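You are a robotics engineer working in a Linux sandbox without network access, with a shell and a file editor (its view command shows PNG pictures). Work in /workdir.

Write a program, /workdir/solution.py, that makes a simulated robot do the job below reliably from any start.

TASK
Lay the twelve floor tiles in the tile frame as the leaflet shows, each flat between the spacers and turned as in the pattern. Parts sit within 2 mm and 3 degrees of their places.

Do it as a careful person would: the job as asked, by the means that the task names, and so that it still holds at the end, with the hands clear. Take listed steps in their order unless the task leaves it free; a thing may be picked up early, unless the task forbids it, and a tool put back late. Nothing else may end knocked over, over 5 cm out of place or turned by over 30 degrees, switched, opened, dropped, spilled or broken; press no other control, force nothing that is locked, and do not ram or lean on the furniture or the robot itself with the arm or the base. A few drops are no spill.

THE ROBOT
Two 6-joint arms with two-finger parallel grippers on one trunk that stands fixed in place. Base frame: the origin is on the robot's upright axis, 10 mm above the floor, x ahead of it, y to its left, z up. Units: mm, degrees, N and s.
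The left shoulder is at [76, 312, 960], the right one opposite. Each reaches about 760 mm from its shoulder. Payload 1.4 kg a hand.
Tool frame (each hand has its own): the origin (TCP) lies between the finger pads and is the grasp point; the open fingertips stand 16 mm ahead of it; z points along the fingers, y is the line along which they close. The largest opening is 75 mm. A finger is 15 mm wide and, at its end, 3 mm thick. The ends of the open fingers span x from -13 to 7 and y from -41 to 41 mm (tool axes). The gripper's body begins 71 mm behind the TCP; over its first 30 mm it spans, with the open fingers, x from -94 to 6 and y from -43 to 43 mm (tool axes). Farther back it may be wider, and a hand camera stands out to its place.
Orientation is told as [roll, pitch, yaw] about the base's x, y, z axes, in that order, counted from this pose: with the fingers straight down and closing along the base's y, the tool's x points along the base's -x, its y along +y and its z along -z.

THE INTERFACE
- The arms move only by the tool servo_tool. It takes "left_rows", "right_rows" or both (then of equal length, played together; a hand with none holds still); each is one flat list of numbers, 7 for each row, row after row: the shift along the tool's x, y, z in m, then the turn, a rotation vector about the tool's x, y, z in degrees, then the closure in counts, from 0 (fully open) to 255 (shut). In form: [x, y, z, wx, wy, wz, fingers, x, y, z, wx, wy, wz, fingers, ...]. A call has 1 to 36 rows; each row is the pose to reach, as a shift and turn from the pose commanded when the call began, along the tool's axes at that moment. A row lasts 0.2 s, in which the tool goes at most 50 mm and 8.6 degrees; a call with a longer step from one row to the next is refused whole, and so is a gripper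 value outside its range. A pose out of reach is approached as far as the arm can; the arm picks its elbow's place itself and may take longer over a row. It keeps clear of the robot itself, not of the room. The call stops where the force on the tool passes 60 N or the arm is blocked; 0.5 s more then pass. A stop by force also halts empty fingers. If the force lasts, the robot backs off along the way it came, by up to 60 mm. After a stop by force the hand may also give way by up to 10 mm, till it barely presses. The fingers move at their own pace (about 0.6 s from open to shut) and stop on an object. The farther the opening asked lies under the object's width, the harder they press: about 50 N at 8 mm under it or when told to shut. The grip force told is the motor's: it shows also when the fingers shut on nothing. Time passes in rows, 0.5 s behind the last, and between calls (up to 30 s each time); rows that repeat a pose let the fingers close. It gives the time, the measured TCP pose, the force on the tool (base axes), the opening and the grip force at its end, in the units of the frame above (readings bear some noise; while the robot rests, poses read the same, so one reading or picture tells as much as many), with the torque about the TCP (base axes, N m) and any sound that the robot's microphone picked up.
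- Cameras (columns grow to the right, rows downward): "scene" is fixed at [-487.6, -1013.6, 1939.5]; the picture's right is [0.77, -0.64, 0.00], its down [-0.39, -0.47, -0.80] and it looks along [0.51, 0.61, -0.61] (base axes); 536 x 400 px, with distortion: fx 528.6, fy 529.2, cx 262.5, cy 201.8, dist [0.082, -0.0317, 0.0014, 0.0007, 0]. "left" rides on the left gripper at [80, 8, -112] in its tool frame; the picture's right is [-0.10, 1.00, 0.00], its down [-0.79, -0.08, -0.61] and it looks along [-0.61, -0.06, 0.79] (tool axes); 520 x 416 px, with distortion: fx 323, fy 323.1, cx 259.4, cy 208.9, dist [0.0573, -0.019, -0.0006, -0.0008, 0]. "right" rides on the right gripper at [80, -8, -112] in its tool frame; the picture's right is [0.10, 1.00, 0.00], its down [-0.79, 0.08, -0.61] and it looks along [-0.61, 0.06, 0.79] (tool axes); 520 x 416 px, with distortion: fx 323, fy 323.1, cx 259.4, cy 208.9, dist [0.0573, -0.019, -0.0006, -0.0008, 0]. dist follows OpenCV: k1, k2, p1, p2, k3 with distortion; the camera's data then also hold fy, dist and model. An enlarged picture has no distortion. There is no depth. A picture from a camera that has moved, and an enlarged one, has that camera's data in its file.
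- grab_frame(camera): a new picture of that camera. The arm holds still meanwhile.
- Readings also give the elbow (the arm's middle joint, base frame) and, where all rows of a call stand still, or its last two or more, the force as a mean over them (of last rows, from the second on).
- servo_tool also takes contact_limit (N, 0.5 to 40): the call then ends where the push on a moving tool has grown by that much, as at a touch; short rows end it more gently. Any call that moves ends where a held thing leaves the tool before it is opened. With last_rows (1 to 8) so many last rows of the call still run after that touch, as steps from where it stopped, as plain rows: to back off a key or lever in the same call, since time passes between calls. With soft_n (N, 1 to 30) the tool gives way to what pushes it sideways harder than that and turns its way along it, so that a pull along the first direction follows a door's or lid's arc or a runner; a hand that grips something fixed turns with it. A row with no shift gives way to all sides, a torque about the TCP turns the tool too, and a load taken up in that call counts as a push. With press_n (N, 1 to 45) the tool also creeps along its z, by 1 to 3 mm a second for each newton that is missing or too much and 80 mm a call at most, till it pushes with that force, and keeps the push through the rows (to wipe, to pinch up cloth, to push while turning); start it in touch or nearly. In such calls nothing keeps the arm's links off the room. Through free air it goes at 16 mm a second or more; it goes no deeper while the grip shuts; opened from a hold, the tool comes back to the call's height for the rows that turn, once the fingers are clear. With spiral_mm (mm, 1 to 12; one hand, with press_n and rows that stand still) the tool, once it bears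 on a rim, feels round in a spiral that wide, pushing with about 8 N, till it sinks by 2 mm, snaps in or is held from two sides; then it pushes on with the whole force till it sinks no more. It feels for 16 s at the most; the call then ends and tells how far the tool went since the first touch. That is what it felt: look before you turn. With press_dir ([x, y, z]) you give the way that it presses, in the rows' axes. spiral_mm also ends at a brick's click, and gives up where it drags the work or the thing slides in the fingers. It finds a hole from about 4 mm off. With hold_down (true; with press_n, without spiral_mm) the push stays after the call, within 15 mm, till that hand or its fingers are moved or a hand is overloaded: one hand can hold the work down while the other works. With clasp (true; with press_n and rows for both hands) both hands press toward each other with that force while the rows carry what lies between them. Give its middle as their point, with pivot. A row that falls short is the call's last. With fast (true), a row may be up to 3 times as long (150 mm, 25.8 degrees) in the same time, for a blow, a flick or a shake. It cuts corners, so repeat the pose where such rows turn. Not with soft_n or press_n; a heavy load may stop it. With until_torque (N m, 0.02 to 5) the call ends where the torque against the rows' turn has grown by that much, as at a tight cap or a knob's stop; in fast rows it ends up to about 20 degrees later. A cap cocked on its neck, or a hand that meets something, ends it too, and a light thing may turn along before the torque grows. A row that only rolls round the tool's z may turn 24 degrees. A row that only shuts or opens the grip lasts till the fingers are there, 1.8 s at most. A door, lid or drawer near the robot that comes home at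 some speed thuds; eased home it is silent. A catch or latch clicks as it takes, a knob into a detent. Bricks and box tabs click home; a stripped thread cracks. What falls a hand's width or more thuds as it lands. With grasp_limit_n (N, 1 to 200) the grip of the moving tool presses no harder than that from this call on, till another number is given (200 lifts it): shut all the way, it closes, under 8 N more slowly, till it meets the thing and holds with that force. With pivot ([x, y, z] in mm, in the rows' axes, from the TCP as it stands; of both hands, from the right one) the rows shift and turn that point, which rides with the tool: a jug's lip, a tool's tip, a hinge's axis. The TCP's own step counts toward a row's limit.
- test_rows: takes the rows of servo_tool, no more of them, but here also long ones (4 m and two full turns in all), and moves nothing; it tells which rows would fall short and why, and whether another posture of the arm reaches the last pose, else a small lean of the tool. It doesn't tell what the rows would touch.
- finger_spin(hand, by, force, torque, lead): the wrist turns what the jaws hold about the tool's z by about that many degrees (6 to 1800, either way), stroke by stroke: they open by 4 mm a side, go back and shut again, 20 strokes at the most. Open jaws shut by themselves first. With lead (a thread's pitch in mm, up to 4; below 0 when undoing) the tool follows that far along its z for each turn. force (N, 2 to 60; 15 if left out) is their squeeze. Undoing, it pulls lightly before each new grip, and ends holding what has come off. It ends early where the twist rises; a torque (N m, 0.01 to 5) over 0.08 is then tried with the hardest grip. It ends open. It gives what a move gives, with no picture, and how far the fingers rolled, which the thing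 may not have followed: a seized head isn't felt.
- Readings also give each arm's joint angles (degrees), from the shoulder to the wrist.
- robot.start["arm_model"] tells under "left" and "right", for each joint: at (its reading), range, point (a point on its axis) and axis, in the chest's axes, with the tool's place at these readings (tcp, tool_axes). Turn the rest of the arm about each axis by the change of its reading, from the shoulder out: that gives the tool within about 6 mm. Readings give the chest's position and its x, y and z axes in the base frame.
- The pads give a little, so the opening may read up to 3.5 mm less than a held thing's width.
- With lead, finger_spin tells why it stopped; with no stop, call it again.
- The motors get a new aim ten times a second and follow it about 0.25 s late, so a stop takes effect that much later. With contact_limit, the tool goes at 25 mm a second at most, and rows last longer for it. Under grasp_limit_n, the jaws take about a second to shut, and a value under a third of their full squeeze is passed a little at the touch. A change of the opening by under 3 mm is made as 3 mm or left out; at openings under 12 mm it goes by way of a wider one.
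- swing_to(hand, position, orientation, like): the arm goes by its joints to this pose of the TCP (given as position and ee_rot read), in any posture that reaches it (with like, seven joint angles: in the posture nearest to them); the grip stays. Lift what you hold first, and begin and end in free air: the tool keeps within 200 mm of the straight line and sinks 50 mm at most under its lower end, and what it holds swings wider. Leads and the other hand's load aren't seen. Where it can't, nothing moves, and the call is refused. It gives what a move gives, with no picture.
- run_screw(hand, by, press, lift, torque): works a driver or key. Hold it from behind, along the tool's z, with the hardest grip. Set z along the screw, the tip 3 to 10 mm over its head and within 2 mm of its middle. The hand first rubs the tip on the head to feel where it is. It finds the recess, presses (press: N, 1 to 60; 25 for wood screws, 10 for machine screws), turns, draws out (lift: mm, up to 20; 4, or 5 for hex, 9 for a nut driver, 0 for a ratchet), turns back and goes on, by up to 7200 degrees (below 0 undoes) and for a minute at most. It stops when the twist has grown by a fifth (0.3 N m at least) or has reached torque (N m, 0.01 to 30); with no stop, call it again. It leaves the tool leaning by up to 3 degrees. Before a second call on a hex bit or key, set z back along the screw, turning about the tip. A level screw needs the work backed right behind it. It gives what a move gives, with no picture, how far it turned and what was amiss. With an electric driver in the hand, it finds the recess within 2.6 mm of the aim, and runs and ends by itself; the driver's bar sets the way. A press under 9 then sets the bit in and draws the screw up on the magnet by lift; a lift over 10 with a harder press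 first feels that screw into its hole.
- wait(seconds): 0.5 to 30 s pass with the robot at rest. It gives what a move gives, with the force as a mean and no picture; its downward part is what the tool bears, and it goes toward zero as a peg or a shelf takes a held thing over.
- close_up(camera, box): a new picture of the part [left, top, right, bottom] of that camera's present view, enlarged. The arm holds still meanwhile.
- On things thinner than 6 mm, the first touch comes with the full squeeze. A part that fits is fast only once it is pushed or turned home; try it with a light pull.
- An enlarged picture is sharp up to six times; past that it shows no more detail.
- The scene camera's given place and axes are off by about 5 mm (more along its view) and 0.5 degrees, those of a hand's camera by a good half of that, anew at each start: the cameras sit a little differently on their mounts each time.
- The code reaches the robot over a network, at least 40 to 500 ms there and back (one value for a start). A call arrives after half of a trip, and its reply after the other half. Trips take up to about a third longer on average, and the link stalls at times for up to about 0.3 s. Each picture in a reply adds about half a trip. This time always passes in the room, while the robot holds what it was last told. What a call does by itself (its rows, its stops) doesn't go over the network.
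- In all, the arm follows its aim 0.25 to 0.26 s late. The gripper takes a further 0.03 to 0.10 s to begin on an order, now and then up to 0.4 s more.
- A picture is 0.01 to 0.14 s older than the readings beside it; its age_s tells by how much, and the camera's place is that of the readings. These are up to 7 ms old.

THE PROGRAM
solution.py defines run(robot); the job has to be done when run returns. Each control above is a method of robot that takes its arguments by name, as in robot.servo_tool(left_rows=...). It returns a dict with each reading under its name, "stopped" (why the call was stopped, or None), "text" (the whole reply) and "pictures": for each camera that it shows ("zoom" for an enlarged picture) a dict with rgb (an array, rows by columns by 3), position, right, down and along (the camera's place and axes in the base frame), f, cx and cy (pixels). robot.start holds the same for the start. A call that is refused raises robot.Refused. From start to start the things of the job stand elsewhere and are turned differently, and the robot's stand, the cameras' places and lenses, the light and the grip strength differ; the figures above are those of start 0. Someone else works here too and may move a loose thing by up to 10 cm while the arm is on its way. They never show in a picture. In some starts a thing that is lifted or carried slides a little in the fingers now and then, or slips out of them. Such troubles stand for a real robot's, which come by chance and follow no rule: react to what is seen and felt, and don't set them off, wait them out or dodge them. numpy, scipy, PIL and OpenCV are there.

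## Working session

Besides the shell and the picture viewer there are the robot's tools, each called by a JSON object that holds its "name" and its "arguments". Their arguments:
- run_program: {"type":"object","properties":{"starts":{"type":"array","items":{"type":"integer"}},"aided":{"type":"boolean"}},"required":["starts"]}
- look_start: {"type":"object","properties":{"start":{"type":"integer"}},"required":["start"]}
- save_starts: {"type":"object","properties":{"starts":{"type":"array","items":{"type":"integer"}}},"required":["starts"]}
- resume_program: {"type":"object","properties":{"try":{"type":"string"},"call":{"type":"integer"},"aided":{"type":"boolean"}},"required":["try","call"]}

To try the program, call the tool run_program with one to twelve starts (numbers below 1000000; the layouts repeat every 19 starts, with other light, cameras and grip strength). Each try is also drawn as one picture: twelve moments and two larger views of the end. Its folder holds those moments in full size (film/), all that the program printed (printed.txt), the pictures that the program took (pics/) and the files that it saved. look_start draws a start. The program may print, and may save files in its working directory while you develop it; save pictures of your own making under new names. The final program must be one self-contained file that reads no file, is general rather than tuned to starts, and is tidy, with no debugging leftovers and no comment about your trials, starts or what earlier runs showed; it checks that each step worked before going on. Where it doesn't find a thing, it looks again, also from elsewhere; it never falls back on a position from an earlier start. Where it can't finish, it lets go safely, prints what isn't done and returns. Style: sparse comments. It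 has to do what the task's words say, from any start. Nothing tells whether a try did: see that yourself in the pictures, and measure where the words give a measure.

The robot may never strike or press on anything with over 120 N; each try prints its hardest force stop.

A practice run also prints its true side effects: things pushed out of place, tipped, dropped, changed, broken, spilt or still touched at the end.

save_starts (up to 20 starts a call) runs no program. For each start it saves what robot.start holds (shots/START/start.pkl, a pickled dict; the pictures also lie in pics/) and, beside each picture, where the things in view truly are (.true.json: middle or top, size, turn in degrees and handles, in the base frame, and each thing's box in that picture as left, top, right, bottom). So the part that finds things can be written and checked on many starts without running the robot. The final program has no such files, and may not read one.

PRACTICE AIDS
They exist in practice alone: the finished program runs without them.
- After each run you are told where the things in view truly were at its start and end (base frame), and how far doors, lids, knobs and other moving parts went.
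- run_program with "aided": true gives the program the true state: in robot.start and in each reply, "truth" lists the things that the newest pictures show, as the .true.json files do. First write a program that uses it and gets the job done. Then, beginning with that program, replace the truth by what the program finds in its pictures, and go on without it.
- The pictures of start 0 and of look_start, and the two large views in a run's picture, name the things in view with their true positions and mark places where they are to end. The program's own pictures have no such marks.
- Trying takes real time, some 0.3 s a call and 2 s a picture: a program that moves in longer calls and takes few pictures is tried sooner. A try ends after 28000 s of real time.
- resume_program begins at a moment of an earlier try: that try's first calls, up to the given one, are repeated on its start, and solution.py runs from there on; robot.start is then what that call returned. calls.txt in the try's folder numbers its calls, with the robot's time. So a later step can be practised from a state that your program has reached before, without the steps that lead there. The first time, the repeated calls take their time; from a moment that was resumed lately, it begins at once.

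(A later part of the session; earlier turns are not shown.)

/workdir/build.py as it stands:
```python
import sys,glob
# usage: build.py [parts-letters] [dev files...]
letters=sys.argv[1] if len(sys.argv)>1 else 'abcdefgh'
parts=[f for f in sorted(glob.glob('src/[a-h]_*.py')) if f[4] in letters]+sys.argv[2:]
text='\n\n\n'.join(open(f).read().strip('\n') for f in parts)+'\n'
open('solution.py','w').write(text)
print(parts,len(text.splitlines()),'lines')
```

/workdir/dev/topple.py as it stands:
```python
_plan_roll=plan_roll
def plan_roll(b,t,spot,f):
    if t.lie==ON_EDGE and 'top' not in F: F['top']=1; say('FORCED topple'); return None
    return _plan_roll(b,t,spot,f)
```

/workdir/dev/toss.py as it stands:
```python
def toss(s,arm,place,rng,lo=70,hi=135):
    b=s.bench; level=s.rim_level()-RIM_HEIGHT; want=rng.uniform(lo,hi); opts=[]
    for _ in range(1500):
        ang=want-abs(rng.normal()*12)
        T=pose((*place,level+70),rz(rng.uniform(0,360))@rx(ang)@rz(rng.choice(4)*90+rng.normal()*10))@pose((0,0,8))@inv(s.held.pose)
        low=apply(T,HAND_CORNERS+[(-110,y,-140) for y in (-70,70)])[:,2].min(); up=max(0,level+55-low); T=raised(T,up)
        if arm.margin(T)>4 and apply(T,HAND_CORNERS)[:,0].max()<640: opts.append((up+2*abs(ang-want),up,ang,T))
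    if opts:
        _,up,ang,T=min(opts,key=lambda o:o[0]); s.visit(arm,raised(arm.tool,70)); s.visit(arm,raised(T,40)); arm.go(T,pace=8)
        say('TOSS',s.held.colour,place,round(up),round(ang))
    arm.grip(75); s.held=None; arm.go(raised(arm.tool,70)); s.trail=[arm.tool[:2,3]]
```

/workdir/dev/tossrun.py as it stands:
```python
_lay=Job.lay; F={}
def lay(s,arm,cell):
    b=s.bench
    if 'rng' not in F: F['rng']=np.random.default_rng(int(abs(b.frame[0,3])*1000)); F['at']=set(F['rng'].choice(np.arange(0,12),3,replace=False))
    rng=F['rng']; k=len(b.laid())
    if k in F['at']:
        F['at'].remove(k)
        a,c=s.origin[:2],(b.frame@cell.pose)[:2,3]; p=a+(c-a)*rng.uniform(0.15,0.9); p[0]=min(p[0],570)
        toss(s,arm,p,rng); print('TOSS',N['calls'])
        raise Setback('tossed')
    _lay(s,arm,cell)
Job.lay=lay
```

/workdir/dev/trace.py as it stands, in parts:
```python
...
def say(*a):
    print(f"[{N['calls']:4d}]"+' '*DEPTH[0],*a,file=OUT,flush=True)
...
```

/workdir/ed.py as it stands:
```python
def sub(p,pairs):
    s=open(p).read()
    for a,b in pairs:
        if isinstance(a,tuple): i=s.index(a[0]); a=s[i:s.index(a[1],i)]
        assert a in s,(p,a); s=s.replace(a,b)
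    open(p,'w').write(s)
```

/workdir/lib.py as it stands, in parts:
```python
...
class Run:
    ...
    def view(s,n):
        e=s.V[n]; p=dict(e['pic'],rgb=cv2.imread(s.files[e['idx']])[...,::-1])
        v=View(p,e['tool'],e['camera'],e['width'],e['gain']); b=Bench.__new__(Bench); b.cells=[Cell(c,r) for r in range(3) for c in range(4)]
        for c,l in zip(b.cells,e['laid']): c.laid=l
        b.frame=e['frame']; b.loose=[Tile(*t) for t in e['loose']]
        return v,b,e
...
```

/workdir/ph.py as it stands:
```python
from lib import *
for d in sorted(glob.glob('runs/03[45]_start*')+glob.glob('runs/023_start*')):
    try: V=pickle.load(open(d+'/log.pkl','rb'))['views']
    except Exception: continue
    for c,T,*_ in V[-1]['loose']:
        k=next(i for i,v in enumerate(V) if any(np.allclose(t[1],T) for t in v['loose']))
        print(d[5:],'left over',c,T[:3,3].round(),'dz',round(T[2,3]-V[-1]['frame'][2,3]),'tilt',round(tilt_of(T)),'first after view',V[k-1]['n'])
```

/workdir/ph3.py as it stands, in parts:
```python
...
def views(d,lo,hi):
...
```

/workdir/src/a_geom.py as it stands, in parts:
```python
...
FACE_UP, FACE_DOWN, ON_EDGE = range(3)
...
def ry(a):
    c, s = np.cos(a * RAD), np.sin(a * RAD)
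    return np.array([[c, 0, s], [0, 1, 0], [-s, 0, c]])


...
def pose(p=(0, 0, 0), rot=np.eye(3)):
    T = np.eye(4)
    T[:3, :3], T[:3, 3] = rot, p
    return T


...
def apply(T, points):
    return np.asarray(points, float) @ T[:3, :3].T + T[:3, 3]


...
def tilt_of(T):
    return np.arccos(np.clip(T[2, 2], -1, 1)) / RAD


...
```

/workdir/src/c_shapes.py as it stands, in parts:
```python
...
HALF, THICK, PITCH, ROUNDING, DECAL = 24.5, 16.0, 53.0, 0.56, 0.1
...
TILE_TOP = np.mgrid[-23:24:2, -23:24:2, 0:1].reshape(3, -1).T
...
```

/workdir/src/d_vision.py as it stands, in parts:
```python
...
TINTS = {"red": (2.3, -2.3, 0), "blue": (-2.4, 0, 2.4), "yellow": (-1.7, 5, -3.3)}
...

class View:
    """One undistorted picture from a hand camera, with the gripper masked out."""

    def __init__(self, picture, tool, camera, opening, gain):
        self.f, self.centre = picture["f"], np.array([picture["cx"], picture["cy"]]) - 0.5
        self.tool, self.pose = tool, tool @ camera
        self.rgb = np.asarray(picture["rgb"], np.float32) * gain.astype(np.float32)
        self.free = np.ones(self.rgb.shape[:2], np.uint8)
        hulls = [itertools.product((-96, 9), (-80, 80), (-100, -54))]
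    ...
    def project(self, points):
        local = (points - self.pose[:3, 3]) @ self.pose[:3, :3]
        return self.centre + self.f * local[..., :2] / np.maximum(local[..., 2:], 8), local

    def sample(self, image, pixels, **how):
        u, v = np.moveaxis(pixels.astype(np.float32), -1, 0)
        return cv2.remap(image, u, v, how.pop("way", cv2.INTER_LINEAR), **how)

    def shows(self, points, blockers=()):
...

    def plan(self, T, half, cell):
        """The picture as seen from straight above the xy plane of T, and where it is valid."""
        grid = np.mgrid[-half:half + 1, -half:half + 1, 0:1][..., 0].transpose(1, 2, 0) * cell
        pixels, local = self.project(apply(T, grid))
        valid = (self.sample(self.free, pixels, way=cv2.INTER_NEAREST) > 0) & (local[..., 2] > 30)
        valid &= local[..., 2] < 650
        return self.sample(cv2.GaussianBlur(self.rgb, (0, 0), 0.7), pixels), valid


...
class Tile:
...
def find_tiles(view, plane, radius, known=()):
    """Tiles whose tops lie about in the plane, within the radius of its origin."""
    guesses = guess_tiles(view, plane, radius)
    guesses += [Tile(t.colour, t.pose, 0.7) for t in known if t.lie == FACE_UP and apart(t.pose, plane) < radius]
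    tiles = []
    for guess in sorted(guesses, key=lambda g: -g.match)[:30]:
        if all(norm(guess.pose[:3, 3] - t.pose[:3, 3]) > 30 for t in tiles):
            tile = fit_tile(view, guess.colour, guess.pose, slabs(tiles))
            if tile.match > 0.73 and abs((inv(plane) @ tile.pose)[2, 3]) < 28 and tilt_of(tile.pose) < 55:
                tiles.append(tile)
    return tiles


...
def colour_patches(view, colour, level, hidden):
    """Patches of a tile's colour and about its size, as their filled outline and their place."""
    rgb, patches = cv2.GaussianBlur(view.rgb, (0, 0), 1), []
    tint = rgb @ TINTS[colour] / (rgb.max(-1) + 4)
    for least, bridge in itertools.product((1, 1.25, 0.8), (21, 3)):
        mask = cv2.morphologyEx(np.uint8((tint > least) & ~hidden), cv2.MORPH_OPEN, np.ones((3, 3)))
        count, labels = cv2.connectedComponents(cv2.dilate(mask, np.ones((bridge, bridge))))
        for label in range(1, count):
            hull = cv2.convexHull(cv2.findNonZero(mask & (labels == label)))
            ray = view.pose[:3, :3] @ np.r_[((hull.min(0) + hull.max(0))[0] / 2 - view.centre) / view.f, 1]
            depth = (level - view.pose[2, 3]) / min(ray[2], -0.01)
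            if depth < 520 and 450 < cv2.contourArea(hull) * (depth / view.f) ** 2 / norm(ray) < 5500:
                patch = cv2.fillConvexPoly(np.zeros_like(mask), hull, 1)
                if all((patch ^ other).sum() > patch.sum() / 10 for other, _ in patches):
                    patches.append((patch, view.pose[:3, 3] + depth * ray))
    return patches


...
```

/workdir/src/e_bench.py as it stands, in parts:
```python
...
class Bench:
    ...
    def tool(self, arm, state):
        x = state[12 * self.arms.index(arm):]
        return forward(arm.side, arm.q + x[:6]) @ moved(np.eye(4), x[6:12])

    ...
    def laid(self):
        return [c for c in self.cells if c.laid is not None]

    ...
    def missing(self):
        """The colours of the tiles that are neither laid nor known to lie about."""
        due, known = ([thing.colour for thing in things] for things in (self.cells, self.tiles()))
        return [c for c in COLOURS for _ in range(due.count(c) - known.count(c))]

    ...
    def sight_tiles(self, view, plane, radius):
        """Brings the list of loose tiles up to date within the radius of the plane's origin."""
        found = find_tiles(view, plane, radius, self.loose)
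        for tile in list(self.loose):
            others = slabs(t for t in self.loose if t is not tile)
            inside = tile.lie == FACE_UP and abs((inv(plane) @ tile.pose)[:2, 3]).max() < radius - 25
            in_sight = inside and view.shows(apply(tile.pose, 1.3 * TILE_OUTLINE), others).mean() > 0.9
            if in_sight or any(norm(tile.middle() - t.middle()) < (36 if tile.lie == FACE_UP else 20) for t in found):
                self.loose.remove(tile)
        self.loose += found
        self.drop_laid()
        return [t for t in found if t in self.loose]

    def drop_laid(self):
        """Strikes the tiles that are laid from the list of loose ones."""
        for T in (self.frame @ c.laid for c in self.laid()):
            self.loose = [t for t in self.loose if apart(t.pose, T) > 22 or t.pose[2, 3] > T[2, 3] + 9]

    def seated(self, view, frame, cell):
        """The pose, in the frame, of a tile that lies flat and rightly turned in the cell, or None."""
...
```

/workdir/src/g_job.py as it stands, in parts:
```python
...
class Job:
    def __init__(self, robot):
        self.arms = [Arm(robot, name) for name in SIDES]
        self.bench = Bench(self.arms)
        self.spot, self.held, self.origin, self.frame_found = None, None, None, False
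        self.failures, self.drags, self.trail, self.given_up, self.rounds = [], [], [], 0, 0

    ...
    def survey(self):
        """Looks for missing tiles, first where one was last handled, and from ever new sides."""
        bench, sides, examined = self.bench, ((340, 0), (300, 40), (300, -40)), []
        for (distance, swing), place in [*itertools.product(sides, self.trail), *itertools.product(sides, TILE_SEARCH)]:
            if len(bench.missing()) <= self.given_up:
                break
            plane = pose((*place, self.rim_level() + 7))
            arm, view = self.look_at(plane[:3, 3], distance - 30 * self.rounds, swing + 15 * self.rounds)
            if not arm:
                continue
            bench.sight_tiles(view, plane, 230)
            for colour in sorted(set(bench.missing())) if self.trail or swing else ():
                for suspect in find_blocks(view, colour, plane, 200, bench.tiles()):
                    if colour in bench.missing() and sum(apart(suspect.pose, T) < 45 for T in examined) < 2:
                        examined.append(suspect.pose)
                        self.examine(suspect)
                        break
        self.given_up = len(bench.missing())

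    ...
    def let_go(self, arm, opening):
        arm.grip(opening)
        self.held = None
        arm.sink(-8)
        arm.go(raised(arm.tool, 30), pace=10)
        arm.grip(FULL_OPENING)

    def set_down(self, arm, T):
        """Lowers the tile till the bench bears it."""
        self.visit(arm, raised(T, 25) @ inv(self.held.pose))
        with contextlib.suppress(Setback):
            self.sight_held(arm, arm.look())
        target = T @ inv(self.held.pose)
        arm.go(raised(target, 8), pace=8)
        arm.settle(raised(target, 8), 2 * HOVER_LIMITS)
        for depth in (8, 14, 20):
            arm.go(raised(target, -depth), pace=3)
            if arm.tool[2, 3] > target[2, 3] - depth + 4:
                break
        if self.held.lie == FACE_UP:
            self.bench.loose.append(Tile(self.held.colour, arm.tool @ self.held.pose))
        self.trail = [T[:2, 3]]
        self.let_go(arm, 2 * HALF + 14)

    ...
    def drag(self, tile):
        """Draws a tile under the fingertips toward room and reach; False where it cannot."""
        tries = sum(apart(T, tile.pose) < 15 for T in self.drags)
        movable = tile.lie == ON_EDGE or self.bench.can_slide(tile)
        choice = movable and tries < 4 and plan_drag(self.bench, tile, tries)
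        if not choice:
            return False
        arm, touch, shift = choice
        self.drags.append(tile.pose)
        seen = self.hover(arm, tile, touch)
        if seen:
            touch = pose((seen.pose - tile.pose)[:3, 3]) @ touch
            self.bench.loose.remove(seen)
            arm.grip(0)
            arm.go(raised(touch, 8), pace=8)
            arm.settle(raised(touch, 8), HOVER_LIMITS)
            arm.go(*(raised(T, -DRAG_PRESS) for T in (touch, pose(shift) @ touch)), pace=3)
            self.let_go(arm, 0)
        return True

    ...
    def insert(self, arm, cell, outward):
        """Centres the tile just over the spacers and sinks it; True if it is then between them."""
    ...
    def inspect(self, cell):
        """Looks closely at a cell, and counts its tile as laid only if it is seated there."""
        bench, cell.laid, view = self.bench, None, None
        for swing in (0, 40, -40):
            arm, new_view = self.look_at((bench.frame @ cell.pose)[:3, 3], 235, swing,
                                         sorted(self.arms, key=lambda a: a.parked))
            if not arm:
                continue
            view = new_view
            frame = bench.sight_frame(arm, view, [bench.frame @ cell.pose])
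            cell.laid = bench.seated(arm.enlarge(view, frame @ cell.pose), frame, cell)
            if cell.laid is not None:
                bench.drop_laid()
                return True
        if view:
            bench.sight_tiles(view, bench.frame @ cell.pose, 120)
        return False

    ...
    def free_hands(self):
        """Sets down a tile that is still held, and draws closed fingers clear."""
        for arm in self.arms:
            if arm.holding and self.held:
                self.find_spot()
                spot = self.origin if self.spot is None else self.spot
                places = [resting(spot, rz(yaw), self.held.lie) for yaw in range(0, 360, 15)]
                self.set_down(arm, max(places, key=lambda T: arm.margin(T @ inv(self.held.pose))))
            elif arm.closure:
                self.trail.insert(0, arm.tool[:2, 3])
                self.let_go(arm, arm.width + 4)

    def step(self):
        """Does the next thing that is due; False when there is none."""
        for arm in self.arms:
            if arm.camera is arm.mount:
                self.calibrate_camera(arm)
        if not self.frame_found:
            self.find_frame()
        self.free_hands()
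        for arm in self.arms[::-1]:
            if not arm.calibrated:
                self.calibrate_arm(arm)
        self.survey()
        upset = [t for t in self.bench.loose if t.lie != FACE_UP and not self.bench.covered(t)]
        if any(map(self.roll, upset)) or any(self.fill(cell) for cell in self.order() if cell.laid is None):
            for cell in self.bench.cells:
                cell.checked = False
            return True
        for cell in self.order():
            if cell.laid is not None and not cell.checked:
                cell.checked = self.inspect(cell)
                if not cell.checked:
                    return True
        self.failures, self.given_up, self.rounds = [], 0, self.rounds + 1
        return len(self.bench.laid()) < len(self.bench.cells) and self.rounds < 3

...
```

{"name": "run_program", "arguments": {"starts": [64,59,61]}}

```text
start 64: the program ran to its end; ended at 1577 s after 715 calls; force stops 0; side effects: none; picture: runs/037_start64/film.png
truly, at the start (base frame, mm): tile frame middle [500.0, 33.0, 751.0], turned 41.0 degrees; red corner tile middle [570.0, -254.0, 760.0], turned -35.0 degrees; blue border tile middle [447.0, 398.0, 760.0], turned -91.0 degrees; blue border tile middle [526.0, -323.0, 760.0], turned 149.0 degrees; red corner tile middle [449.0, 480.0, 760.0], turned -2.0 degrees; blue border tile middle [445.0, 316.0, 760.0], turned -90.0 degrees; yellow centre tile middle [481.0, -392.0, 760.0], turned -35.0 degrees; yellow centre tile middle [529.0, 396.0, 760.0], turned -1.0 degrees; blue border tile middle [501.0, -209.0, 760.0], turned 59.0 degrees; red corner tile middle [416.0, -365.0, 760.0], turned -29.0 degrees; blue border tile middle [531.0, 478.0, 760.0],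 turned 180.0 degrees; blue border tile middle [457.0, -278.0, 760.0], turned -35.0 degrees; red corner tile middle [539.0, 319.0, 760.0], turned -29.0 degrees; first tile board middle [488.0, 397.0, 746.0], turned -91.0 degrees; second tile board middle [491.0, -301.0, 746.0], turned -123.0 degrees
truly, at the end (base frame, mm): tile frame middle [500.0, 33.0, 751.0], turned 41.0 degrees; red corner tile middle [405.0, 19.0, 763.0], turned 41.0 degrees; blue border tile middle [516.0, -25.0, 763.0], turned -139.0 degrees; blue border tile middle [556.0, 11.0, 763.0], turned -139.0 degrees; red corner tile middle [595.0, 46.0, 763.0], turned -138.0 degrees; blue border tile middle [560.0, 86.0, 763.0], turned -49.0 degrees; yellow centre tile middle [481.0, 15.0, 763.0], turned 41.0 degrees; yellow centre tile middle [519.0, 50.0, 763.0], turned -139.0 degrees; blue border tile middle [440.0, -20.0, 763.0], turned 131.0 degrees; red corner tile middle [475.0, -60.0, 763.0], turned 131.0 degrees; blue border tile middle [484.0, 90.0, 763.0], turned 41.0 degrees; blue border tile middle [445.0, 56.0, 763.0], turned 41.0 degrees; red corner tile middle [525.0, 126.0, 763.0], turned -49.0 degrees; first tile board middle [488.0, 397.0, 746.0], turned -91.0 degrees; second tile board middle [491.0, -301.0, 746.0], turned -123.0 degrees; green plug middle [462.0, 775.0, 759.0], turned -160.0 degrees
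All twelve tiles are laid.

start 59: the program ran to its end; ended at 1964 s after 964 calls; force stops 0; side effects: none; picture: runs/037_start59/film.png
truly, at the start (base frame, mm): tile frame middle [505.0, 116.0, 753.0], turned -88.0 degrees; red corner tile middle [481.0, -178.0, 763.0], turned -9.0 degrees; blue border tile middle [459.0, 436.0, 763.0], turned -98.0 degrees; blue border tile middle [471.0, -260.0, 763.0], turned 175.0 degrees; red corner tile middle [471.0, 518.0, 763.0], turned -9.0 degrees; blue border tile middle [462.0, 338.0, 763.0], turned -6.0 degrees; yellow centre tile middle [482.0, -334.0, 763.0], turned 157.0 degrees; yellow centre tile middle [540.0, 424.0, 763.0], turned -8.0 degrees; blue border tile middle [399.0, -169.0, 763.0], turned 85.0 degrees; red corner tile middle [381.0, -332.0, 763.0], turned -98.0 degrees; blue border tile middle [552.0, 506.0, 763.0], turned 173.0 degrees; blue border tile middle [390.0, -251.0, 763.0], turned -9.0 degrees; red corner tile middle [528.0, 343.0, 763.0], turned -8.0 degrees; second tile board middle [431.0, -255.0, 749.0], turned -97.0 degrees; first tile board middle [500.0, 430.0, 749.0], turned -98.0 degrees
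truly, at the end (base frame, mm): tile frame middle [505.0, 116.0, 753.0], turned -88.0 degrees; blue border tile middle [559.0, 91.0, 766.0], turned -88.0 degrees; blue border tile middle [450.0, 141.0, 766.0], turned 92.0 degrees; red corner tile middle [449.0, 193.0, 766.0], turned 2.0 degrees; blue border tile middle [558.0, 145.0, 766.0], turned -88.0 degrees; yellow centre tile middle [505.0, 143.0, 766.0], turned -88.0 degrees; yellow centre tile middle [506.0, 90.0, 766.0], turned 92.0 degrees; blue border tile middle [452.0, 87.0, 766.0], turned 92.0 degrees; blue border tile middle [508.0, 36.0, 766.0], turned -178.0 degrees; blue border tile middle [503.0, 196.0, 766.0], turned 2.0 degrees; red corner tile middle [556.0, 198.0, 766.0], turned -88.0 degrees; first tile board middle [500.0, 430.0, 749.0], turned -98.0 degrees; second tile board middle [431.0, -255.0, 749.0], turned -97.0 degrees
All twelve tiles are laid.

start 61: the program ran to its end; ended at 1917 s after 953 calls; force stops 0; side effects: none; picture: runs/037_start61/film.png
truly, at the start (base frame, mm): tile frame middle [463.0, 204.0, 751.0], turned 171.0 degrees; red corner tile middle [501.0, -78.0, 761.0], turned -3.0 degrees; blue border tile middle [379.0, 523.0, 761.0], turned -90.0 degrees; blue border tile middle [490.0, -157.0, 761.0], turned -64.0 degrees; red corner tile middle [379.0, 605.0, 761.0], turned -1.0 degrees; blue border tile middle [374.0, 406.0, 761.0], turned -94.0 degrees; yellow centre tile middle [499.0, -242.0, 761.0], turned -3.0 degrees; yellow centre tile middle [456.0, 532.0, 761.0], turned -67.0 degrees; blue border tile middle [419.0, -77.0, 761.0], turned 91.0 degrees; red corner tile middle [412.0, -264.0, 761.0], turned 85.0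 degrees; blue border tile middle [461.0, 604.0, 761.0], turned -179.0 degrees; blue border tile middle [418.0, -159.0, 761.0], turned -3.0 degrees; red corner tile middle [478.0, 429.0, 761.0], turned 149.0 degrees; first tile board middle [420.0, 523.0, 747.0], turned -90.0 degrees; second tile board middle [459.0, -160.0, 747.0], turned -91.0 degrees
truly, at the end (base frame, mm): tile frame middle [463.0, 204.0, 751.0], turned 171.0 degrees; red corner tile middle [393.0, 270.0, 764.0], turned -9.0 degrees; blue border tile middle [445.0, 260.0, 764.0], turned -9.0 degrees; blue border tile middle [543.0, 191.0, 764.0], turned -99.0 degrees; red corner tile middle [551.0, 243.0, 764.0], turned -99.0 degrees; blue border tile middle [499.0, 253.0, 764.0], turned -9.0 degrees; yellow centre tile middle [437.0, 208.0, 764.0], turned -10.0 degrees; yellow centre tile middle [490.0, 200.0, 764.0], turned 171.0 degrees; blue border tile middle [482.0, 147.0, 764.0], turned 171.0 degrees; red corner tile middle [376.0, 164.0, 764.0], turned 81.0 degrees; blue border tile middle [384.0, 216.0, 764.0], turned 81.0 degrees; blue border tile middle [430.0, 156.0, 764.0], turned 171.0 degrees; red corner tile middle [534.0, 139.0, 764.0], turned 171.0 degrees; first tile board middle [420.0, 523.0, 747.0], turned -90.0 degrees; second tile board middle [459.0, -160.0, 747.0], turned -90.0 degrees
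Setback: left arm: stopped in row 8 (left hand): the held thing left the tool; the commanded pose is now the measured one.
Setback: left arm: stopped in row 6 (left hand): the held thing left the tool; the commanded pose is now the measured one.
Setback: the tile is not seen in the fingers.
All twelve tiles are laid.
```

```bash
cd /workdir; sed -i "s#glob.glob('runs/03\[45\]_start\*')+glob.glob('runs/023_start\*')#glob.glob('runs/'+sys.argv[1]+'_start*')#" ph.py; python3 ph.py 037; grep sight_tiles runs/037_start64/trace.txt | tr -s ' ' | sed 's/-> sight_tiles//; s/ found,/f/; s/ loose/l/' | tr '\n' ' '; echo; for s in 59 61 64; do echo $s $(grep -o "insert.*" runs/037_start$s/trace.txt | sed 's/insert //; s/ calls=//; s/rue//' | tr '\n' ' '); done; n=$(grep -n "not seen in the fingers" runs/037_start61/trace.txt | cut -d: -f1); sed -n "$((n-8)),$((n+8))p" runs/037_start61/trace.txt | tr -s ' ' | cut -c1-130; cat mv.py
```

```text
037_start61 left over yellow [ 465.00 -188.00  771.00] dz 7 tilt 34 first after view 96
[ 88]  5f 5l [ 91]  6f 6l [ 94]  3f 6l [ 97]  3f 6l [ 103]  5f 11l [ 106]  5f 11l [ 109]  4f 12l [ 119]  2f 12l [ 167]  3f 11l [ 212]  4f 10l [ 259]  4f 9l [ 311]  2f 8l [ 372]  2f 7l [ 417]  1f 6l [ 459]  2f 5l [ 504]  1f 4l [ 507]  2f 4l [ 547]  1f 3l [ 591]  1f 2l [ 628]  1f 1l 
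59 T13 T12 T25 False33 T29 T14 T18 T24 T14 T8 T22 T12 False36 T17
61 T19 T13 T10 T17 T17 T12 T17 T18 T11 T35 T32 T25
64 T13 T14 T15 T22 T35 T9 T14 T8 T13 T15 T8 T9
[ 230] -> sight_cell off [-0.85 2.51 11.91 0.96 0.36 0.03] tips -8.5
[ 236] -> settle calls=6 1.02
[ 238] -> sight_cell off [ 0.69 3.52 11.31 1.11 -0.22 -0.09] tips -8.5
[ 244] -> settle calls=6 0.79
[ 246] -> sight_cell off [-1.31 2.15 10.11 0.78 0.63 0.09] tips -8.4
[ 247] -> settle calls=1 0.90
[ 249] -> sight_cell off [ 0.27 2.20 10.11 0.76 0.08 0.10] tips -8.5
[ 250] sink 8.6 [ -3.03 0.26 -10.74]
[ 252] !! the tile is not seen in the fingers
[ 252] set_down L <[332.00 2.00 758.66] y-150.0 t0.0>
[ 258] -> settle calls=0 0.22
[ 263] fill cell10
[ 273] -> plan (blue<[332.21 1.21 761.37] y-149.9 t0.1> 0.00, (L, 2, 0), None)
[ 273] pick blue<[332.21 1.21 761.37] y-149.9 t0.1> 0.00 (L, 2, 0) 4.50
[ 281] -> sight_tiles 2 found, 12 loose
[ 281] -> hover blue<[333.58 1.50 761.15] y-150.1 t1.5> 0.99
[ 283] -> settle calls=0 0.35
from lib import *
M=pickle.load(open(f'runs/{sys.argv[1]}/log.pkl','rb'))['moves']
for m in M:
    if int(sys.argv[2])<=m['n']<=int(sys.argv[3]):
        w=m['way']; ld=np.where(w>0,m['lead'][1],np.where(w<0,m['lead'][0],0))
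        print(m['n'],m['who'][0][:2],'want',m['goal']-m['q0'],'got',m['q']-m['q0'],'lead',ld.round(1), m['h'] and round(m['h'],1))
print(m['lead'])
```

```bash
cd /workdir; n=$(grep -n "insert False" runs/037_start59/trace.txt | head -1 | cut -d: -f1); sed -n "$((n-13)),$((n))p" runs/037_start59/trace.txt | tr -s ' ' | cut -c1-110; c=$(sed -n "${n}p" runs/037_start59/trace.txt | cut -c2-5); python3 mv.py 037_start59 $((c-30)) $((c-8)) | tr -s ' ' | sed 's/-\?0\.00/0/g'; n=$(grep -n "insert False" runs/037_start59/trace.txt | tail -1 | cut -d: -f1); sed -n "$((n-11)),$((n))p" runs/037_start59/trace.txt | tr -s ' ' | cut -c1-110
```

```text
[ 287] learn left False [-2.33 -0.28 -1.97 0.54 0.62 0.02]
[ 287] -> sight_cell off [ 2.71 -0.98 29.44 -0.34 -0.89 -0.11] tips -8.3
[ 288] -> settle calls=0 0.93
[ 291] -> sight_cell off [-0.35 0.34 12.39 0.07 -0.09 -0.38] tips -8.4
[ 294] -> settle calls=3 0.50
[ 296] -> sight_cell off [-3.12 -0.57 10.69 -0.30 0.51 0.34] tips -8.3
[ 306] -> settle calls=10 1.45
[ 308] -> sight_cell off [-2.66 1.67 13.09 0.41 0.28 -0.09] tips -8.3
[ 317] -> settle calls=9 1.26
[ 319] -> sight_cell off [-3.73 1.15 12.90 -0.15 0.09 0.28] tips -8.4
[ 320] sink 11.4 [ -3.94 1.18 -10.26]
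[ 322] learn left False [ 1.53 -0.65 2.44 -0.04 -0.30 -0.02]
[ 322] -> sight_cell off [-0.96 0.32 5.07 -0.46 -0.81 0.24] tips -8.5
[ 322] -> insert False calls=33
292 sh want [ 0 0.30 0 -0.65 0.10 0.38] got [-0.06 0.58 0.11 -0.39 -0.18 0.42] lead [ 0 1.30 0 -0.50 0.70 0.70] 7.0
293 sh want [ 0 -0.34 0 -0.37 0.43 0] got [-0.12 0.01 -0.23 -0.44 0.52 -0.01] lead [ 0 -2.20 0 -0.60 0.80 0] 8.0
294 sh want [ 0 -0.21 0 0.24 0.22 0.13] got [ 0 -0.46 0.25 0.02 0.18 0.31] lead [ 0 -2.30 0 0.70 0.70 0.60] 10.9
297 sh want [ 0 0 0 0.17 -0.46 -0.33] got [ 0.06 0.04 -0.05 0.51 -0.80 -0.20] lead [ 0 0 0 0.80 -0.90 -0.60] 10.5
298 sh want [ 0 0 0 -0.30 0.17 -0.19] got [0 -0.02 -0.01 0.15 -0.04 -0.21] lead [ 0 0 0 -0.60 0.80 -0.60] 10.7
299 sh want [ 0 0 0 -0.44 0.21 0] got [-0.03 0 -0.02 -0.71 0.33 0.01] lead [ 0 0 0 -0.80 0.80 0] 10.9
300 sh want [0 0.09 0 0.28 0 0] got [ 0.06 0.30 -0.57 0.57 -0.09 -0.10] lead [0 1.20 0 0.60 0 0] 10.8
301 sh want [ 0 0 0 0.18 -0.11 0] got [ 0.04 -0.05 -0.47 0.45 -0.19 0.07] lead [ 0 0 0 0.50 -0.80 0] 13.2
302 sh want [0 0.36 0 0 0 0.25] got [ 0.05 0.40 0.05 -0.15 0.02 0.10] lead [0 1.10 0 0 0 0.60] 9.7
303 sh want [ 0 0 0 0.20 -0.19 -0.18] got [-0.06 -0.09 0.19 0.34 -0.04 -0.29] lead [ 0 0 0 0.40 -0.70 -0.60] 9.6
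304 sh want [ 0 0 0 -0.30 0 0.15] got [-0.04 -0.05 0.05 -0.54 0.06 0.20] lead [ 0 0 0 -0.60 0 0.60] 9.7
305 sh want [0 0 0 0.18 0 0] got [ 0.04 0.05 0.08 -0.03 -0.03 -0.06] lead [0 0 0 0.40 0 0] 9.0
306 sh want [ 0 -0.14 0 0.16 0 0] got [-0.01 -0.63 0.34 -0.22 0.05 0.08] lead [ 0 -2.30 0 0.40 0 0] 12.8
309 sh want [ 0 0.38 0 0 0.27 -0.19] got [-0.04 0.64 -0.20 0.11 0.04 -0.13] lead [ 0 1.10 0 0 0.80 -0.60] 8.3
310 sh want [ 0 -0.16 0 0 0.34 0] got [-0.08 -0.24 -0.91 0.44 0.43 0.06] lead [ 0 -2.10 0 0 0.90 0] 14.4
311 sh want [0 0.54 0 0.22 0.14 0.27] got [ 0.07 0.38 -0.91 0.64 0.08 0.21] lead [0 1.00 0 0.60 0.90 0.60] 15.2
312 sh want [ 0 0.61 0 0.30 -0.14 0] got [ 0.07 1.12 -0.25 0.51 -0.22 0.07] lead [ 0 1.00 0 0.40 -0.80 0] 6.8
313 sh want [ 0 -0.39 0 0 -0.10 -0.23] got [ 0.06 -0.33 0.31 -0.09 -0.07 -0.15] lead [ 0 -2.00 0 0 -0.80 -0.60] 8.2
314 sh want [ 0 -0.22 0 -0.17 -0.18 0] got [0 -0.01 0.39 -0.67 -0.23 0.04] lead [ 0 -2.10 0 -0.60 -0.80 0] 6.4
[[-0.48 -1.11 -1.14 -0.50 -0.74 -0.60]
 [ 0.47 0.88 0.58 0.62 0.71 0.65]]
[ 844] -> settle calls=0 0.51
[ 847] -> sight_cell off [-3.76 -2.42 10.94 -0.30 0.47 0.17] tips -3.7
[ 853] -> settle calls=6 0.99
[ 855] -> sight_cell off [ 0.74 2.30 10.31 0.84 -1.02 -0.45] tips -3.9
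[ 856] -> settle calls=1 0.91
[ 858] -> sight_cell off [-0.34 2.72 10.05 0.92 -0.68 -0.17] tips -3.9
[ 865] -> settle calls=7 1.04
[ 867] -> sight_cell off [1.57 1.56 8.76 0.92 0.50 0.14] tips -3.9
[ 876] -> settle calls=9 1.19
[ 878] -> sight_cell off [-0.19 2.24 8.82 1.02 0.34 -0.05] tips -3.9
[ 881] -> settle calls=3 0.78
[ 881] -> insert False calls=36
```

```bash
cd /workdir; python3 - <<'E'
from ed import sub
sub('src/d_vision.py',[
('''    def plan(self, T, half, cell):''','''    def has_colour(self, tile):
        """Whether a tile's top is of its colour; yellow may be bleached by the light."""
        points = apply(tile.pose, TILE_TOP)
        tints = tint(tile.colour, self.sample(self.rgb, self.project(points)[0][None])[0])
        return tile.colour == "yellow" or (tints[self.shows(points)] > 0.3).mean() > 0.25

    def plan(self, T, half, cell):'''),
('''class View:''','''def tint(colour, rgb):
    return rgb @ TINTS[colour] / (rgb.max(-1) + 4)


class View:'''),
('''            if tile.match > 0.73 and abs((inv(plane) @ tile.pose)[2, 3]) < 28 and tilt_of(tile.pose) < 55:
''','''            in_plane = abs((inv(plane) @ tile.pose)[2, 3]) < 28 and tilt_of(tile.pose) < 55
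            if tile.match > 0.73 and in_plane and view.has_colour(tile):
'''),
('''    rgb, patches = cv2.GaussianBlur(view.rgb, (0, 0), 1), []
    tint = rgb @ TINTS[colour] / (rgb.max(-1) + 4)
''','''    tints, patches = tint(colour, cv2.GaussianBlur(view.rgb, (0, 0), 1)), []
'''),("(tint > least)","(tints > least)")])
sub('src/e_bench.py',[
('''    def drop_laid(self):
        """Strikes the tiles that are laid from the list of loose ones."""''','''    def surplus(self, tile):
        better = sum(t.colour == tile.colour and t.match > tile.match for t in self.loose)
        return better >= sum(c.colour == tile.colour and c.laid is None for c in self.cells)

    def prune(self):
        """Strikes laid tiles, and weak sightings of more tiles than there are, from the loose ones."""'''),
('''t.pose[2, 3] > T[2, 3] + 9]
''','''t.pose[2, 3] > T[2, 3] + 9]
        self.loose = [t for t in self.loose if t.match > 0.85 or not self.surplus(t)]
'''),("self.drop_laid()","self.prune()")])
sub('src/g_job.py',[("bench.drop_laid()","bench.prune()"),
("Tile(self.held.colour, arm.tool @ self.held.pose))","Tile(self.held.colour, arm.tool @ self.held.pose, match=1))"),
('''        self.spot, self.held, self.origin, self.frame_found = None, None, None, False
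''','''        self.spot, self.held, self.origin = None, None, None
        self.frame_found, self.look_due = False, False
'''),
('''            if len(bench.missing()) <= self.given_up:
                break
''','''            if len(bench.missing()) <= self.given_up and not self.look_due:
                break
'''),
('''            bench.sight_tiles(view, plane, 230)
''','''            bench.sight_tiles(view, plane, 230)
            self.look_due = False
'''),
('''        self.failures, self.given_up, self.rounds = [], 0, self.rounds + 1
''','''        # A further round begins with a search of the whole bench.
        self.bench.loose, self.failures, self.given_up, self.rounds = [], [], -1, self.rounds + 1
'''),
('''                self.trail.insert(0, arm.tool[:2, 3])
''','''                self.trail.insert(0, arm.tool[:2, 3])
                self.look_due = True
'''),
('''            self.let_go(arm, 0)
''','''            self.look_due = True
            self.let_go(arm, 0)
'''),
('''        self.trail = [T[:2, 3]]
        self.let_go(arm, 2 * HALF + 14)''','''        self.trail, self.look_due = [T[:2, 3]], self.held.lie != FACE_UP
        self.let_go(arm, 2 * HALF + 14)'''),
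])
E
cat > tn.py <<'E'
from ph3 import *
hc=View.has_colour; View.has_colour=lambda s,t:True
for d in sys.argv[1:]:
    out={'red':[],'blue':[]}; rej=[]
    for n,v in list(views(d,70,130))[:12]:
        dd=v.tool[:3,:3]@ry(-24)[:,2]; plane=pose(v.pose[:3,3]+dd*(770-v.pose[2,3])/dd[2])
        for t in find_tiles(v,plane,230):
            if t.colour!='yellow':
                P=apply(t.pose,TILE_TOP); x=tint(t.colour,v.sample(v.rgb,v.project(P)[0][None])[0])[v.shows(P)]
                (out[t.colour] if hc(v,t) else rej).append(np.quantile(x,.75) if hc(v,t) else (n,t.colour,t.pose[:3,3].round(),round(t.match,2)))
    print(d,{c:(len(x),round(float(min(x,default=9)),2)) for c,x in out.items()},rej,flush=True)
E
python3 tn.py $(cd runs; ls -d 036_* 026_start5[0-3]) > /tmp/a.txt & python3 tn.py $(cd runs; ls -d 025_* 026_start5[4-6]); wait; cat /tmp/a.txt
```

```text
025_start38 {'red': (7, 1.25), 'blue': (10, 1.32)} []
025_start39 {'red': (18, 1.07), 'blue': (23, 1.02)} []
025_start40 {'red': (13, 1.17), 'blue': (20, 1.34)} []
025_start41 {'red': (7, 1.16), 'blue': (17, 1.36)} []
025_start42 {'red': (10, 1.1), 'blue': (13, 1.17)} []
025_start43 {'red': (9, 1.0), 'blue': (14, 1.15)} []
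025_start44 {'red': (9, 1.18), 'blue': (16, 1.39)} []
025_start45 {'red': (10, 1.3), 'blue': (17, 1.28)} []
025_start46 {'red': (12, 1.13), 'blue': (14, 1.36)} []
025_start47 {'red': (10, 1.3), 'blue': (12, 1.22)} []
025_start48 {'red': (8, 1.22), 'blue': (16, 1.3)} []
025_start49 {'red': (10, 1.11), 'blue': (16, 1.24)} []
026_start54 {'red': (11, 1.09), 'blue': (18, 1.22)} []
026_start55 {'red': (10, 1.26), 'blue': (14, 1.28)} []
026_start56 {'red': (12, 1.16), 'blue': (15, 1.28)} []
026_start50 {'red': (10, 1.29), 'blue': (14, 1.32)} []
026_start51 {'red': (10, 0.87), 'blue': (12, 1.23)} []
026_start52 {'red': (8, 1.33), 'blue': (11, 1.37)} []
026_start53 {'red': (7, 0.96), 'blue': (13, 1.25)} []
036_start57 {'red': (8, 1.29), 'blue': (11, 1.28)} []
036_start58 {'red': (12, 1.05), 'blue': (17, 1.26)} []
036_start59 {'red': (9, 1.46), 'blue': (10, 1.43)} []
036_start60 {'red': (6, 0.96), 'blue': (9, 1.35)} []
036_start61 {'red': (9, 0.99), 'blue': (12, 1.18)} []
036_start62 {'red': (9, 1.13), 'blue': (14, 1.31)} []
036_start63 {'red': (9, 1.09), 'blue': (16, 1.23)} []
036_start64 {'red': (9, 1.0), 'blue': (16, 1.25)} []
036_start65 {'red': (9, 1.23), 'blue': (15, 1.38)} []
036_start66 {'red': (10, 1.28), 'blue': (14, 1.16)} []
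036_start67 {'red': (6, 1.41), 'blue': (11, 1.42)} []
036_start68 {'red': (10, 1.05), 'blue': (16, 1.29)} []
```

```bash
cd /workdir; cat > dev/phantom.py <<'E'
_step2=Job.step
def step(s):
    b=s.bench
    if len(b.laid())==11 and 'ph' not in F and len(b.loose)==1:
        F['ph']=1; b.loose=[Tile(b.loose[0].colour,pose((800,800,770)),0.95)]; say('PHANTOM'); print('PHANTOM',N['calls'])
    return _step2(s)
Job.step=step
E
python3 build.py abcdefg dev/trace.py dev/toss.py dev/tossrun.py dev/topple.py dev/phantom.py
```

```text
['src/a_geom.py', 'src/b_arm.py', 'src/c_shapes.py', 'src/d_vision.py', 'src/e_bench.py', 'src/f_plan.py', 'src/g_job.py', 'dev/trace.py', 'dev/toss.py', 'dev/tossrun.py', 'dev/topple.py', 'dev/phantom.py'] 1720 lines
```

{"name": "run_program", "arguments": {"starts": [64,22,30,32,35]}}

```text
start 64: the program ran to its end; ended at 2881 s after 1214 calls; force stops 0; side effects: none; picture: runs/038_start64/film.png
truly, at the start (base frame, mm): tile frame middle [500.0, 33.0, 751.0], turned 41.0 degrees; red corner tile middle [570.0, -254.0, 760.0], turned -35.0 degrees; blue border tile middle [447.0, 398.0, 760.0], turned -91.0 degrees; blue border tile middle [526.0, -323.0, 760.0], turned 149.0 degrees; red corner tile middle [449.0, 480.0, 760.0], turned -2.0 degrees; blue border tile middle [445.0, 316.0, 760.0], turned -90.0 degrees; yellow centre tile middle [481.0, -392.0, 760.0], turned -35.0 degrees; yellow centre tile middle [529.0, 396.0, 760.0], turned -1.0 degrees; blue border tile middle [501.0, -209.0, 760.0], turned 59.0 degrees; red corner tile middle [416.0, -365.0, 760.0], turned -29.0 degrees; blue border tile middle [531.0, 478.0, 760.0], turned 180.0 degrees; blue border tile middle [457.0,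 -278.0, 760.0], turned -35.0 degrees; red corner tile middle [539.0, 319.0, 760.0], turned -29.0 degrees; first tile board middle [488.0, 397.0, 746.0], turned -91.0 degrees; second tile board middle [491.0, -301.0, 746.0], turned -123.0 degrees
truly, at the end (base frame, mm): tile frame middle [500.0, 33.0, 751.0], turned 41.0 degrees; red corner tile middle [404.0, 20.0, 763.0], turned 41.0 degrees; blue border tile middle [560.0, 86.0, 763.0], turned -49.0 degrees; blue border tile middle [556.0, 11.0, 763.0], turned -139.0 degrees; red corner tile middle [525.0, 126.0, 763.0], turned -49.0 degrees; blue border tile middle [516.0, -25.0, 763.0], turned -139.0 degrees; yellow centre tile middle [481.0, 15.0, 763.0], turned 41.0 degrees; yellow centre tile middle [520.0, 50.0, 763.0], turned -139.0 degrees; blue border tile middle [441.0, -20.0, 763.0], turned 130.0 degrees; red corner tile middle [476.0, -59.0, 763.0], turned 131.0 degrees; blue border tile middle [484.0, 91.0, 763.0], turned 41.0 degrees; blue border tile middle [445.0, 56.0, 763.0], turned 41.0 degrees; red corner tile middle [594.0, 46.0, 763.0], turned -139.0 degrees; first tile board middle [488.0, 397.0, 746.0], turned -91.0 degrees; second tile board middle [491.0, -301.0, 746.0], turned -123.0 degrees; green plug middle [462.0, 775.0, 759.0], turned -160.0 degrees
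TOSS 139
Setback: tossed.
TOSS 361
Setback: tossed.
PHANTOM 809
Setback: right arm: stopped in row 8 (right hand): the held thing left the tool; the commanded pose is now the measured one.
TOSS 1107
Setback: tossed.
All twelve tiles are laid.

start 22: the program ran to its end; ended at 2925 s after 1488 calls; force stops 0; side effects: none; picture: runs/038_start22/film.png
truly, at the start (base frame, mm): tile frame middle [530.0, 36.0, 758.0], turned -77.0 degrees; red corner tile middle [534.0, -228.0, 768.0], turned -7.0 degrees; blue border tile middle [464.0, 356.0, 768.0], turned -90.0 degrees; blue border tile middle [527.0, -310.0, 768.0], turned 177.0 degrees; red corner tile middle [464.0, 438.0, 768.0], turned -1.0 degrees; blue border tile middle [465.0, 274.0, 768.0], turned -89.0 degrees; yellow centre tile middle [521.0, -392.0, 768.0], turned -7.0 degrees; yellow centre tile middle [546.0, 357.0, 768.0], turned 0.0 degrees; blue border tile middle [452.0, -222.0, 768.0], turned 87.0 degrees; red corner tile middle [439.0, -385.0, 768.0], turned -96.0 degrees; blue border tile middle [546.0, 439.0, 768.0], turned -179.0 degrees; blue border tile middle [445.0, -304.0, 768.0], turned -7.0 degrees; red corner tile middle [547.0, 275.0, 768.0], turned 0.0 degrees; first tile board middle [505.0, 357.0, 754.0], turned -90.0 degrees; second tile board middle [486.0, -307.0, 754.0], turned -95.0 degrees
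truly, at the end (base frame, mm): tile frame middle [531.0, 35.0, 758.0], turned -77.0 degrees; red corner tile middle [497.0, -55.0, 771.0], turned 103.0 degrees; blue border tile middle [577.0, 73.0, 771.0], turned -77.0 degrees; blue border tile middle [485.0, -4.0, 771.0], turned 103.0 degrees; red corner tile middle [564.0, 125.0, 771.0], turned -77.0 degrees; blue border tile middle [549.0, -43.0, 771.0], turned -167.0 degrees; yellow centre tile middle [536.0, 10.0, 771.0], turned 103.0 degrees; yellow centre tile middle [525.0, 60.0, 771.0], turned -77.0 degrees; blue border tile middle [513.0, 113.0, 771.0], turned 13.0 degrees; red corner tile middle [601.0, -31.0, 771.0], turned -167.0 degrees; blue border tile middle [472.0, 49.0, 771.0], turned 103.0 degrees; blue border tile middle [588.0, 21.0, 771.0], turned -77.0 degrees; red corner tile middle [460.0, 101.0, 771.0], turned 13.0 degrees; second tile board middle [486.0, -307.0, 754.0], turned -95.0 degrees; first tile board middle [505.0, 357.0, 754.0], turned -89.0 degrees
Setback: left arm: stopped in row 18 (left hand): the held thing left the tool; the commanded pose is now the measured one.
TOSS 458
Setback: tossed.
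TOSS 845
Setback: tossed.
Setback: right arm: stopped in row 15 (right hand): the held thing left the tool; the commanded pose is now the measured one.
TOSS 1096
Setback: tossed.
PHANTOM 1143
All twelve tiles are laid.

start 30: the program ran to its end; ended at 2873 s after 1424 calls; force stops 0; side effects: none; picture: runs/038_start30/film.png
truly, at the start (base frame, mm): tile frame middle [461.0, 85.0, 748.0], turned -90.0 degrees; red corner tile middle [469.0, -186.0, 758.0], turned -3.0 degrees; blue border tile middle [449.0, 396.0, 758.0], turned -98.0 degrees; blue border tile middle [468.0, -268.0, 758.0], turned -179.0 degrees; red corner tile middle [460.0, 478.0, 758.0], turned -9.0 degrees; blue border tile middle [438.0, 315.0, 758.0], turned -97.0 degrees; yellow centre tile middle [470.0, -368.0, 758.0], turned 159.0 degrees; yellow centre tile middle [530.0, 385.0, 758.0], turned -8.0 degrees; blue border tile middle [393.0, -168.0, 758.0], turned 43.0 degrees; red corner tile middle [385.0, -349.0, 758.0], turned -92.0 degrees; blue border tile middle [541.0, 467.0, 758.0], turned 173.0 degrees; blue border tile middle [386.0, -267.0, 758.0], turned -3.0 degrees; red corner tile middle [519.0, 304.0, 758.0], turned -8.0 degrees; second tile board middle [427.0, -268.0, 744.0], turned -91.0 degrees; first tile board middle [489.0, 391.0, 744.0], turned -98.0 degrees
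truly, at the end (base frame, mm): tile frame middle [461.0, 86.0, 748.0], turned -90.0 degrees; red corner tile middle [408.0, 166.0, 761.0], turned 0.0 degrees; blue border tile middle [514.0, 58.0, 761.0], turned -90.0 degrees; blue border tile middle [461.0, 5.0, 761.0], turned 180.0 degrees; red corner tile middle [515.0, 164.0, 761.0], turned -90.0 degrees; blue border tile middle [515.0, 112.0, 761.0], turned -90.0 degrees; yellow centre tile middle [462.0, 60.0, 761.0], turned 90.0 degrees; yellow centre tile middle [462.0, 113.0, 761.0], turned -90.0 degrees; blue border tile middle [408.0, 113.0, 761.0], turned 90.0 degrees; red corner tile middle [407.0, 6.0, 761.0], turned 90.0 degrees; blue border tile middle [462.0, 166.0, 761.0], turned 0.0 degrees; blue border tile middle [408.0, 59.0, 761.0], turned 89.0 degrees; red corner tile middle [514.0, 6.0, 761.0], turned 180.0 degrees; first tile board middle [489.0, 391.0, 744.0], turned -98.0 degrees; second tile board middle [427.0, -268.0, 744.0], turned -91.0 degrees
TOSS 142
Setback: tossed.
Setback: the tile is not between the fingers.
TOSS 776
Setback: tossed.
Setback: right arm: stopped in row 7 (right hand): the held thing left the tool; the commanded pose is now the measured one.
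TOSS 977
Setback: tossed.
PHANTOM 1079
All twelve tiles are laid.

start 32: the program ran to its end; ended at 2204 s after 1126 calls; force stops 0; side effects: none; picture: runs/038_start32/film.png
truly, at the start (base frame, mm): tile frame middle [463.0, 155.0, 749.0], turned 91.0 degrees; red corner tile middle [574.0, -38.0, 759.0], turned -63.0 degrees; blue border tile middle [387.0, 496.0, 759.0], turned -87.0 degrees; blue border tile middle [575.0, -118.0, 759.0], turned -170.0 degrees; red corner tile middle [383.0, 578.0, 759.0], turned 2.0 degrees; blue border tile middle [391.0, 414.0, 759.0], turned -86.0 degrees; yellow centre tile middle [586.0, -199.0, 759.0], turned 6.0 degrees; yellow centre tile middle [458.0, 507.0, 759.0], turned 17.0 degrees; blue border tile middle [482.0, -48.0, 759.0], turned 100.0 degrees; red corner tile middle [505.0, -211.0, 759.0], turned -83.0 degrees; blue border tile middle [465.0, 582.0, 759.0], turned -176.0 degrees; blue border tile middle [503.0, -138.0, 759.0], turned -73.0 degrees; red corner tile middle [473.0, 418.0, 759.0], turned 3.0 degrees; first tile board middle [428.0, 498.0, 745.0], turned -87.0 degrees
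truly, at the end (base frame, mm): tile frame middle [464.0, 155.0, 749.0], turned 91.0 degrees; red corner tile middle [409.0, 234.0, 762.0], turned 1.0 degrees; blue border tile middle [517.0, 183.0, 762.0], turned -89.0 degrees; blue border tile middle [410.0, 180.0, 762.0], turned 91.0 degrees; red corner tile middle [516.0, 236.0, 762.0], turned -89.0 degrees; blue border tile middle [518.0, 129.0, 762.0], turned -89.0 degrees; yellow centre tile middle [463.0, 182.0, 762.0], turned -89.0 degrees; yellow centre tile middle [465.0, 128.0, 762.0], turned 91.0 degrees; blue border tile middle [461.0, 234.0, 762.0], turned 1.0 degrees; red corner tile middle [411.0, 74.0, 762.0], turned 91.0 degrees; blue border tile middle [466.0, 75.0, 762.0], turned -179.0 degrees; blue border tile middle [410.0, 127.0, 762.0], turned 91.0 degrees; red corner tile middle [519.0, 76.0, 762.0], turned -179.0 degrees; first tile board middle [428.0, 498.0, 745.0], turned -87.0 degrees
TOSS 304
Setback: tossed.
TOSS 493
Setback: tossed.
TOSS 734
Setback: tossed.
PHANTOM 782
All twelve tiles are laid.

start 35: the program ran to its end; ended at 2048 s after 1081 calls; force stops 0; side effects: none; picture: runs/038_start35/film.png
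truly, at the start (base frame, mm): tile frame middle [472.0, 68.0, 751.0], turned -66.0 degrees; red corner tile middle [463.0, -189.0, 761.0], turned -65.0 degrees; blue border tile middle [425.0, 390.0, 761.0], turned -11.0 degrees; blue border tile middle [443.0, -290.0, 761.0], turned 169.0 degrees; red corner tile middle [444.0, 479.0, 761.0], turned 56.0 degrees; blue border tile middle [427.0, 300.0, 761.0], turned -95.0 degrees; yellow centre tile middle [433.0, -375.0, 761.0], turned -146.0 degrees; yellow centre tile middle [517.0, 373.0, 761.0], turned -6.0 degrees; blue border tile middle [381.0, -192.0, 761.0], turned 79.0 degrees; red corner tile middle [342.0, -375.0, 761.0], turned -164.0 degrees; blue border tile middle [525.0, 455.0, 761.0], turned 175.0 degrees; blue border tile middle [382.0, -262.0, 761.0], turned -114.0 degrees; red corner tile middle [509.0, 292.0, 761.0], turned -6.0 degrees; second tile board middle [403.0, -281.0, 747.0], turned -103.0 degrees; first tile board middle [476.0, 377.0, 747.0], turned -96.0 degrees
truly, at the end (base frame, mm): tile frame middle [472.0, 68.0, 751.0], turned -66.0 degrees; red corner tile middle [391.0, 119.0, 764.0], turned 24.0 degrees; blue border tile middle [510.0, 113.0, 764.0], turned -66.0 degrees; blue border tile middle [506.0, -5.0, 764.0], turned -156.0 degrees; red corner tile middle [489.0, 163.0, 764.0], turned -66.0 degrees; blue border tile middle [531.0, 66.0, 764.0], turned -66.0 degrees; yellow centre tile middle [462.0, 93.0, 764.0], turned -66.0 degrees; yellow centre tile middle [484.0, 43.0, 764.0], turned 114.0 degrees; blue border tile middle [413.0, 70.0, 764.0], turned 114.0 degrees; red corner tile middle [456.0, -27.0, 764.0], turned 114.0 degrees; blue border tile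 middle [439.0, 141.0, 764.0], turned 24.0 degrees; blue border tile middle [434.0, 21.0, 764.0], turned 114.0 degrees; red corner tile middle [554.0, 18.0, 764.0], turned -156.0 degrees; first tile board middle [476.0, 377.0, 747.0], turned -96.0 degrees; second tile board middle [403.0, -281.0, 747.0], turned -103.0 degrees
TOSS 218
Setback: tossed.
TOSS 294
Setback: tossed.
TOSS 588
Setback: tossed.
PHANTOM 736
All twelve tiles are laid.
```

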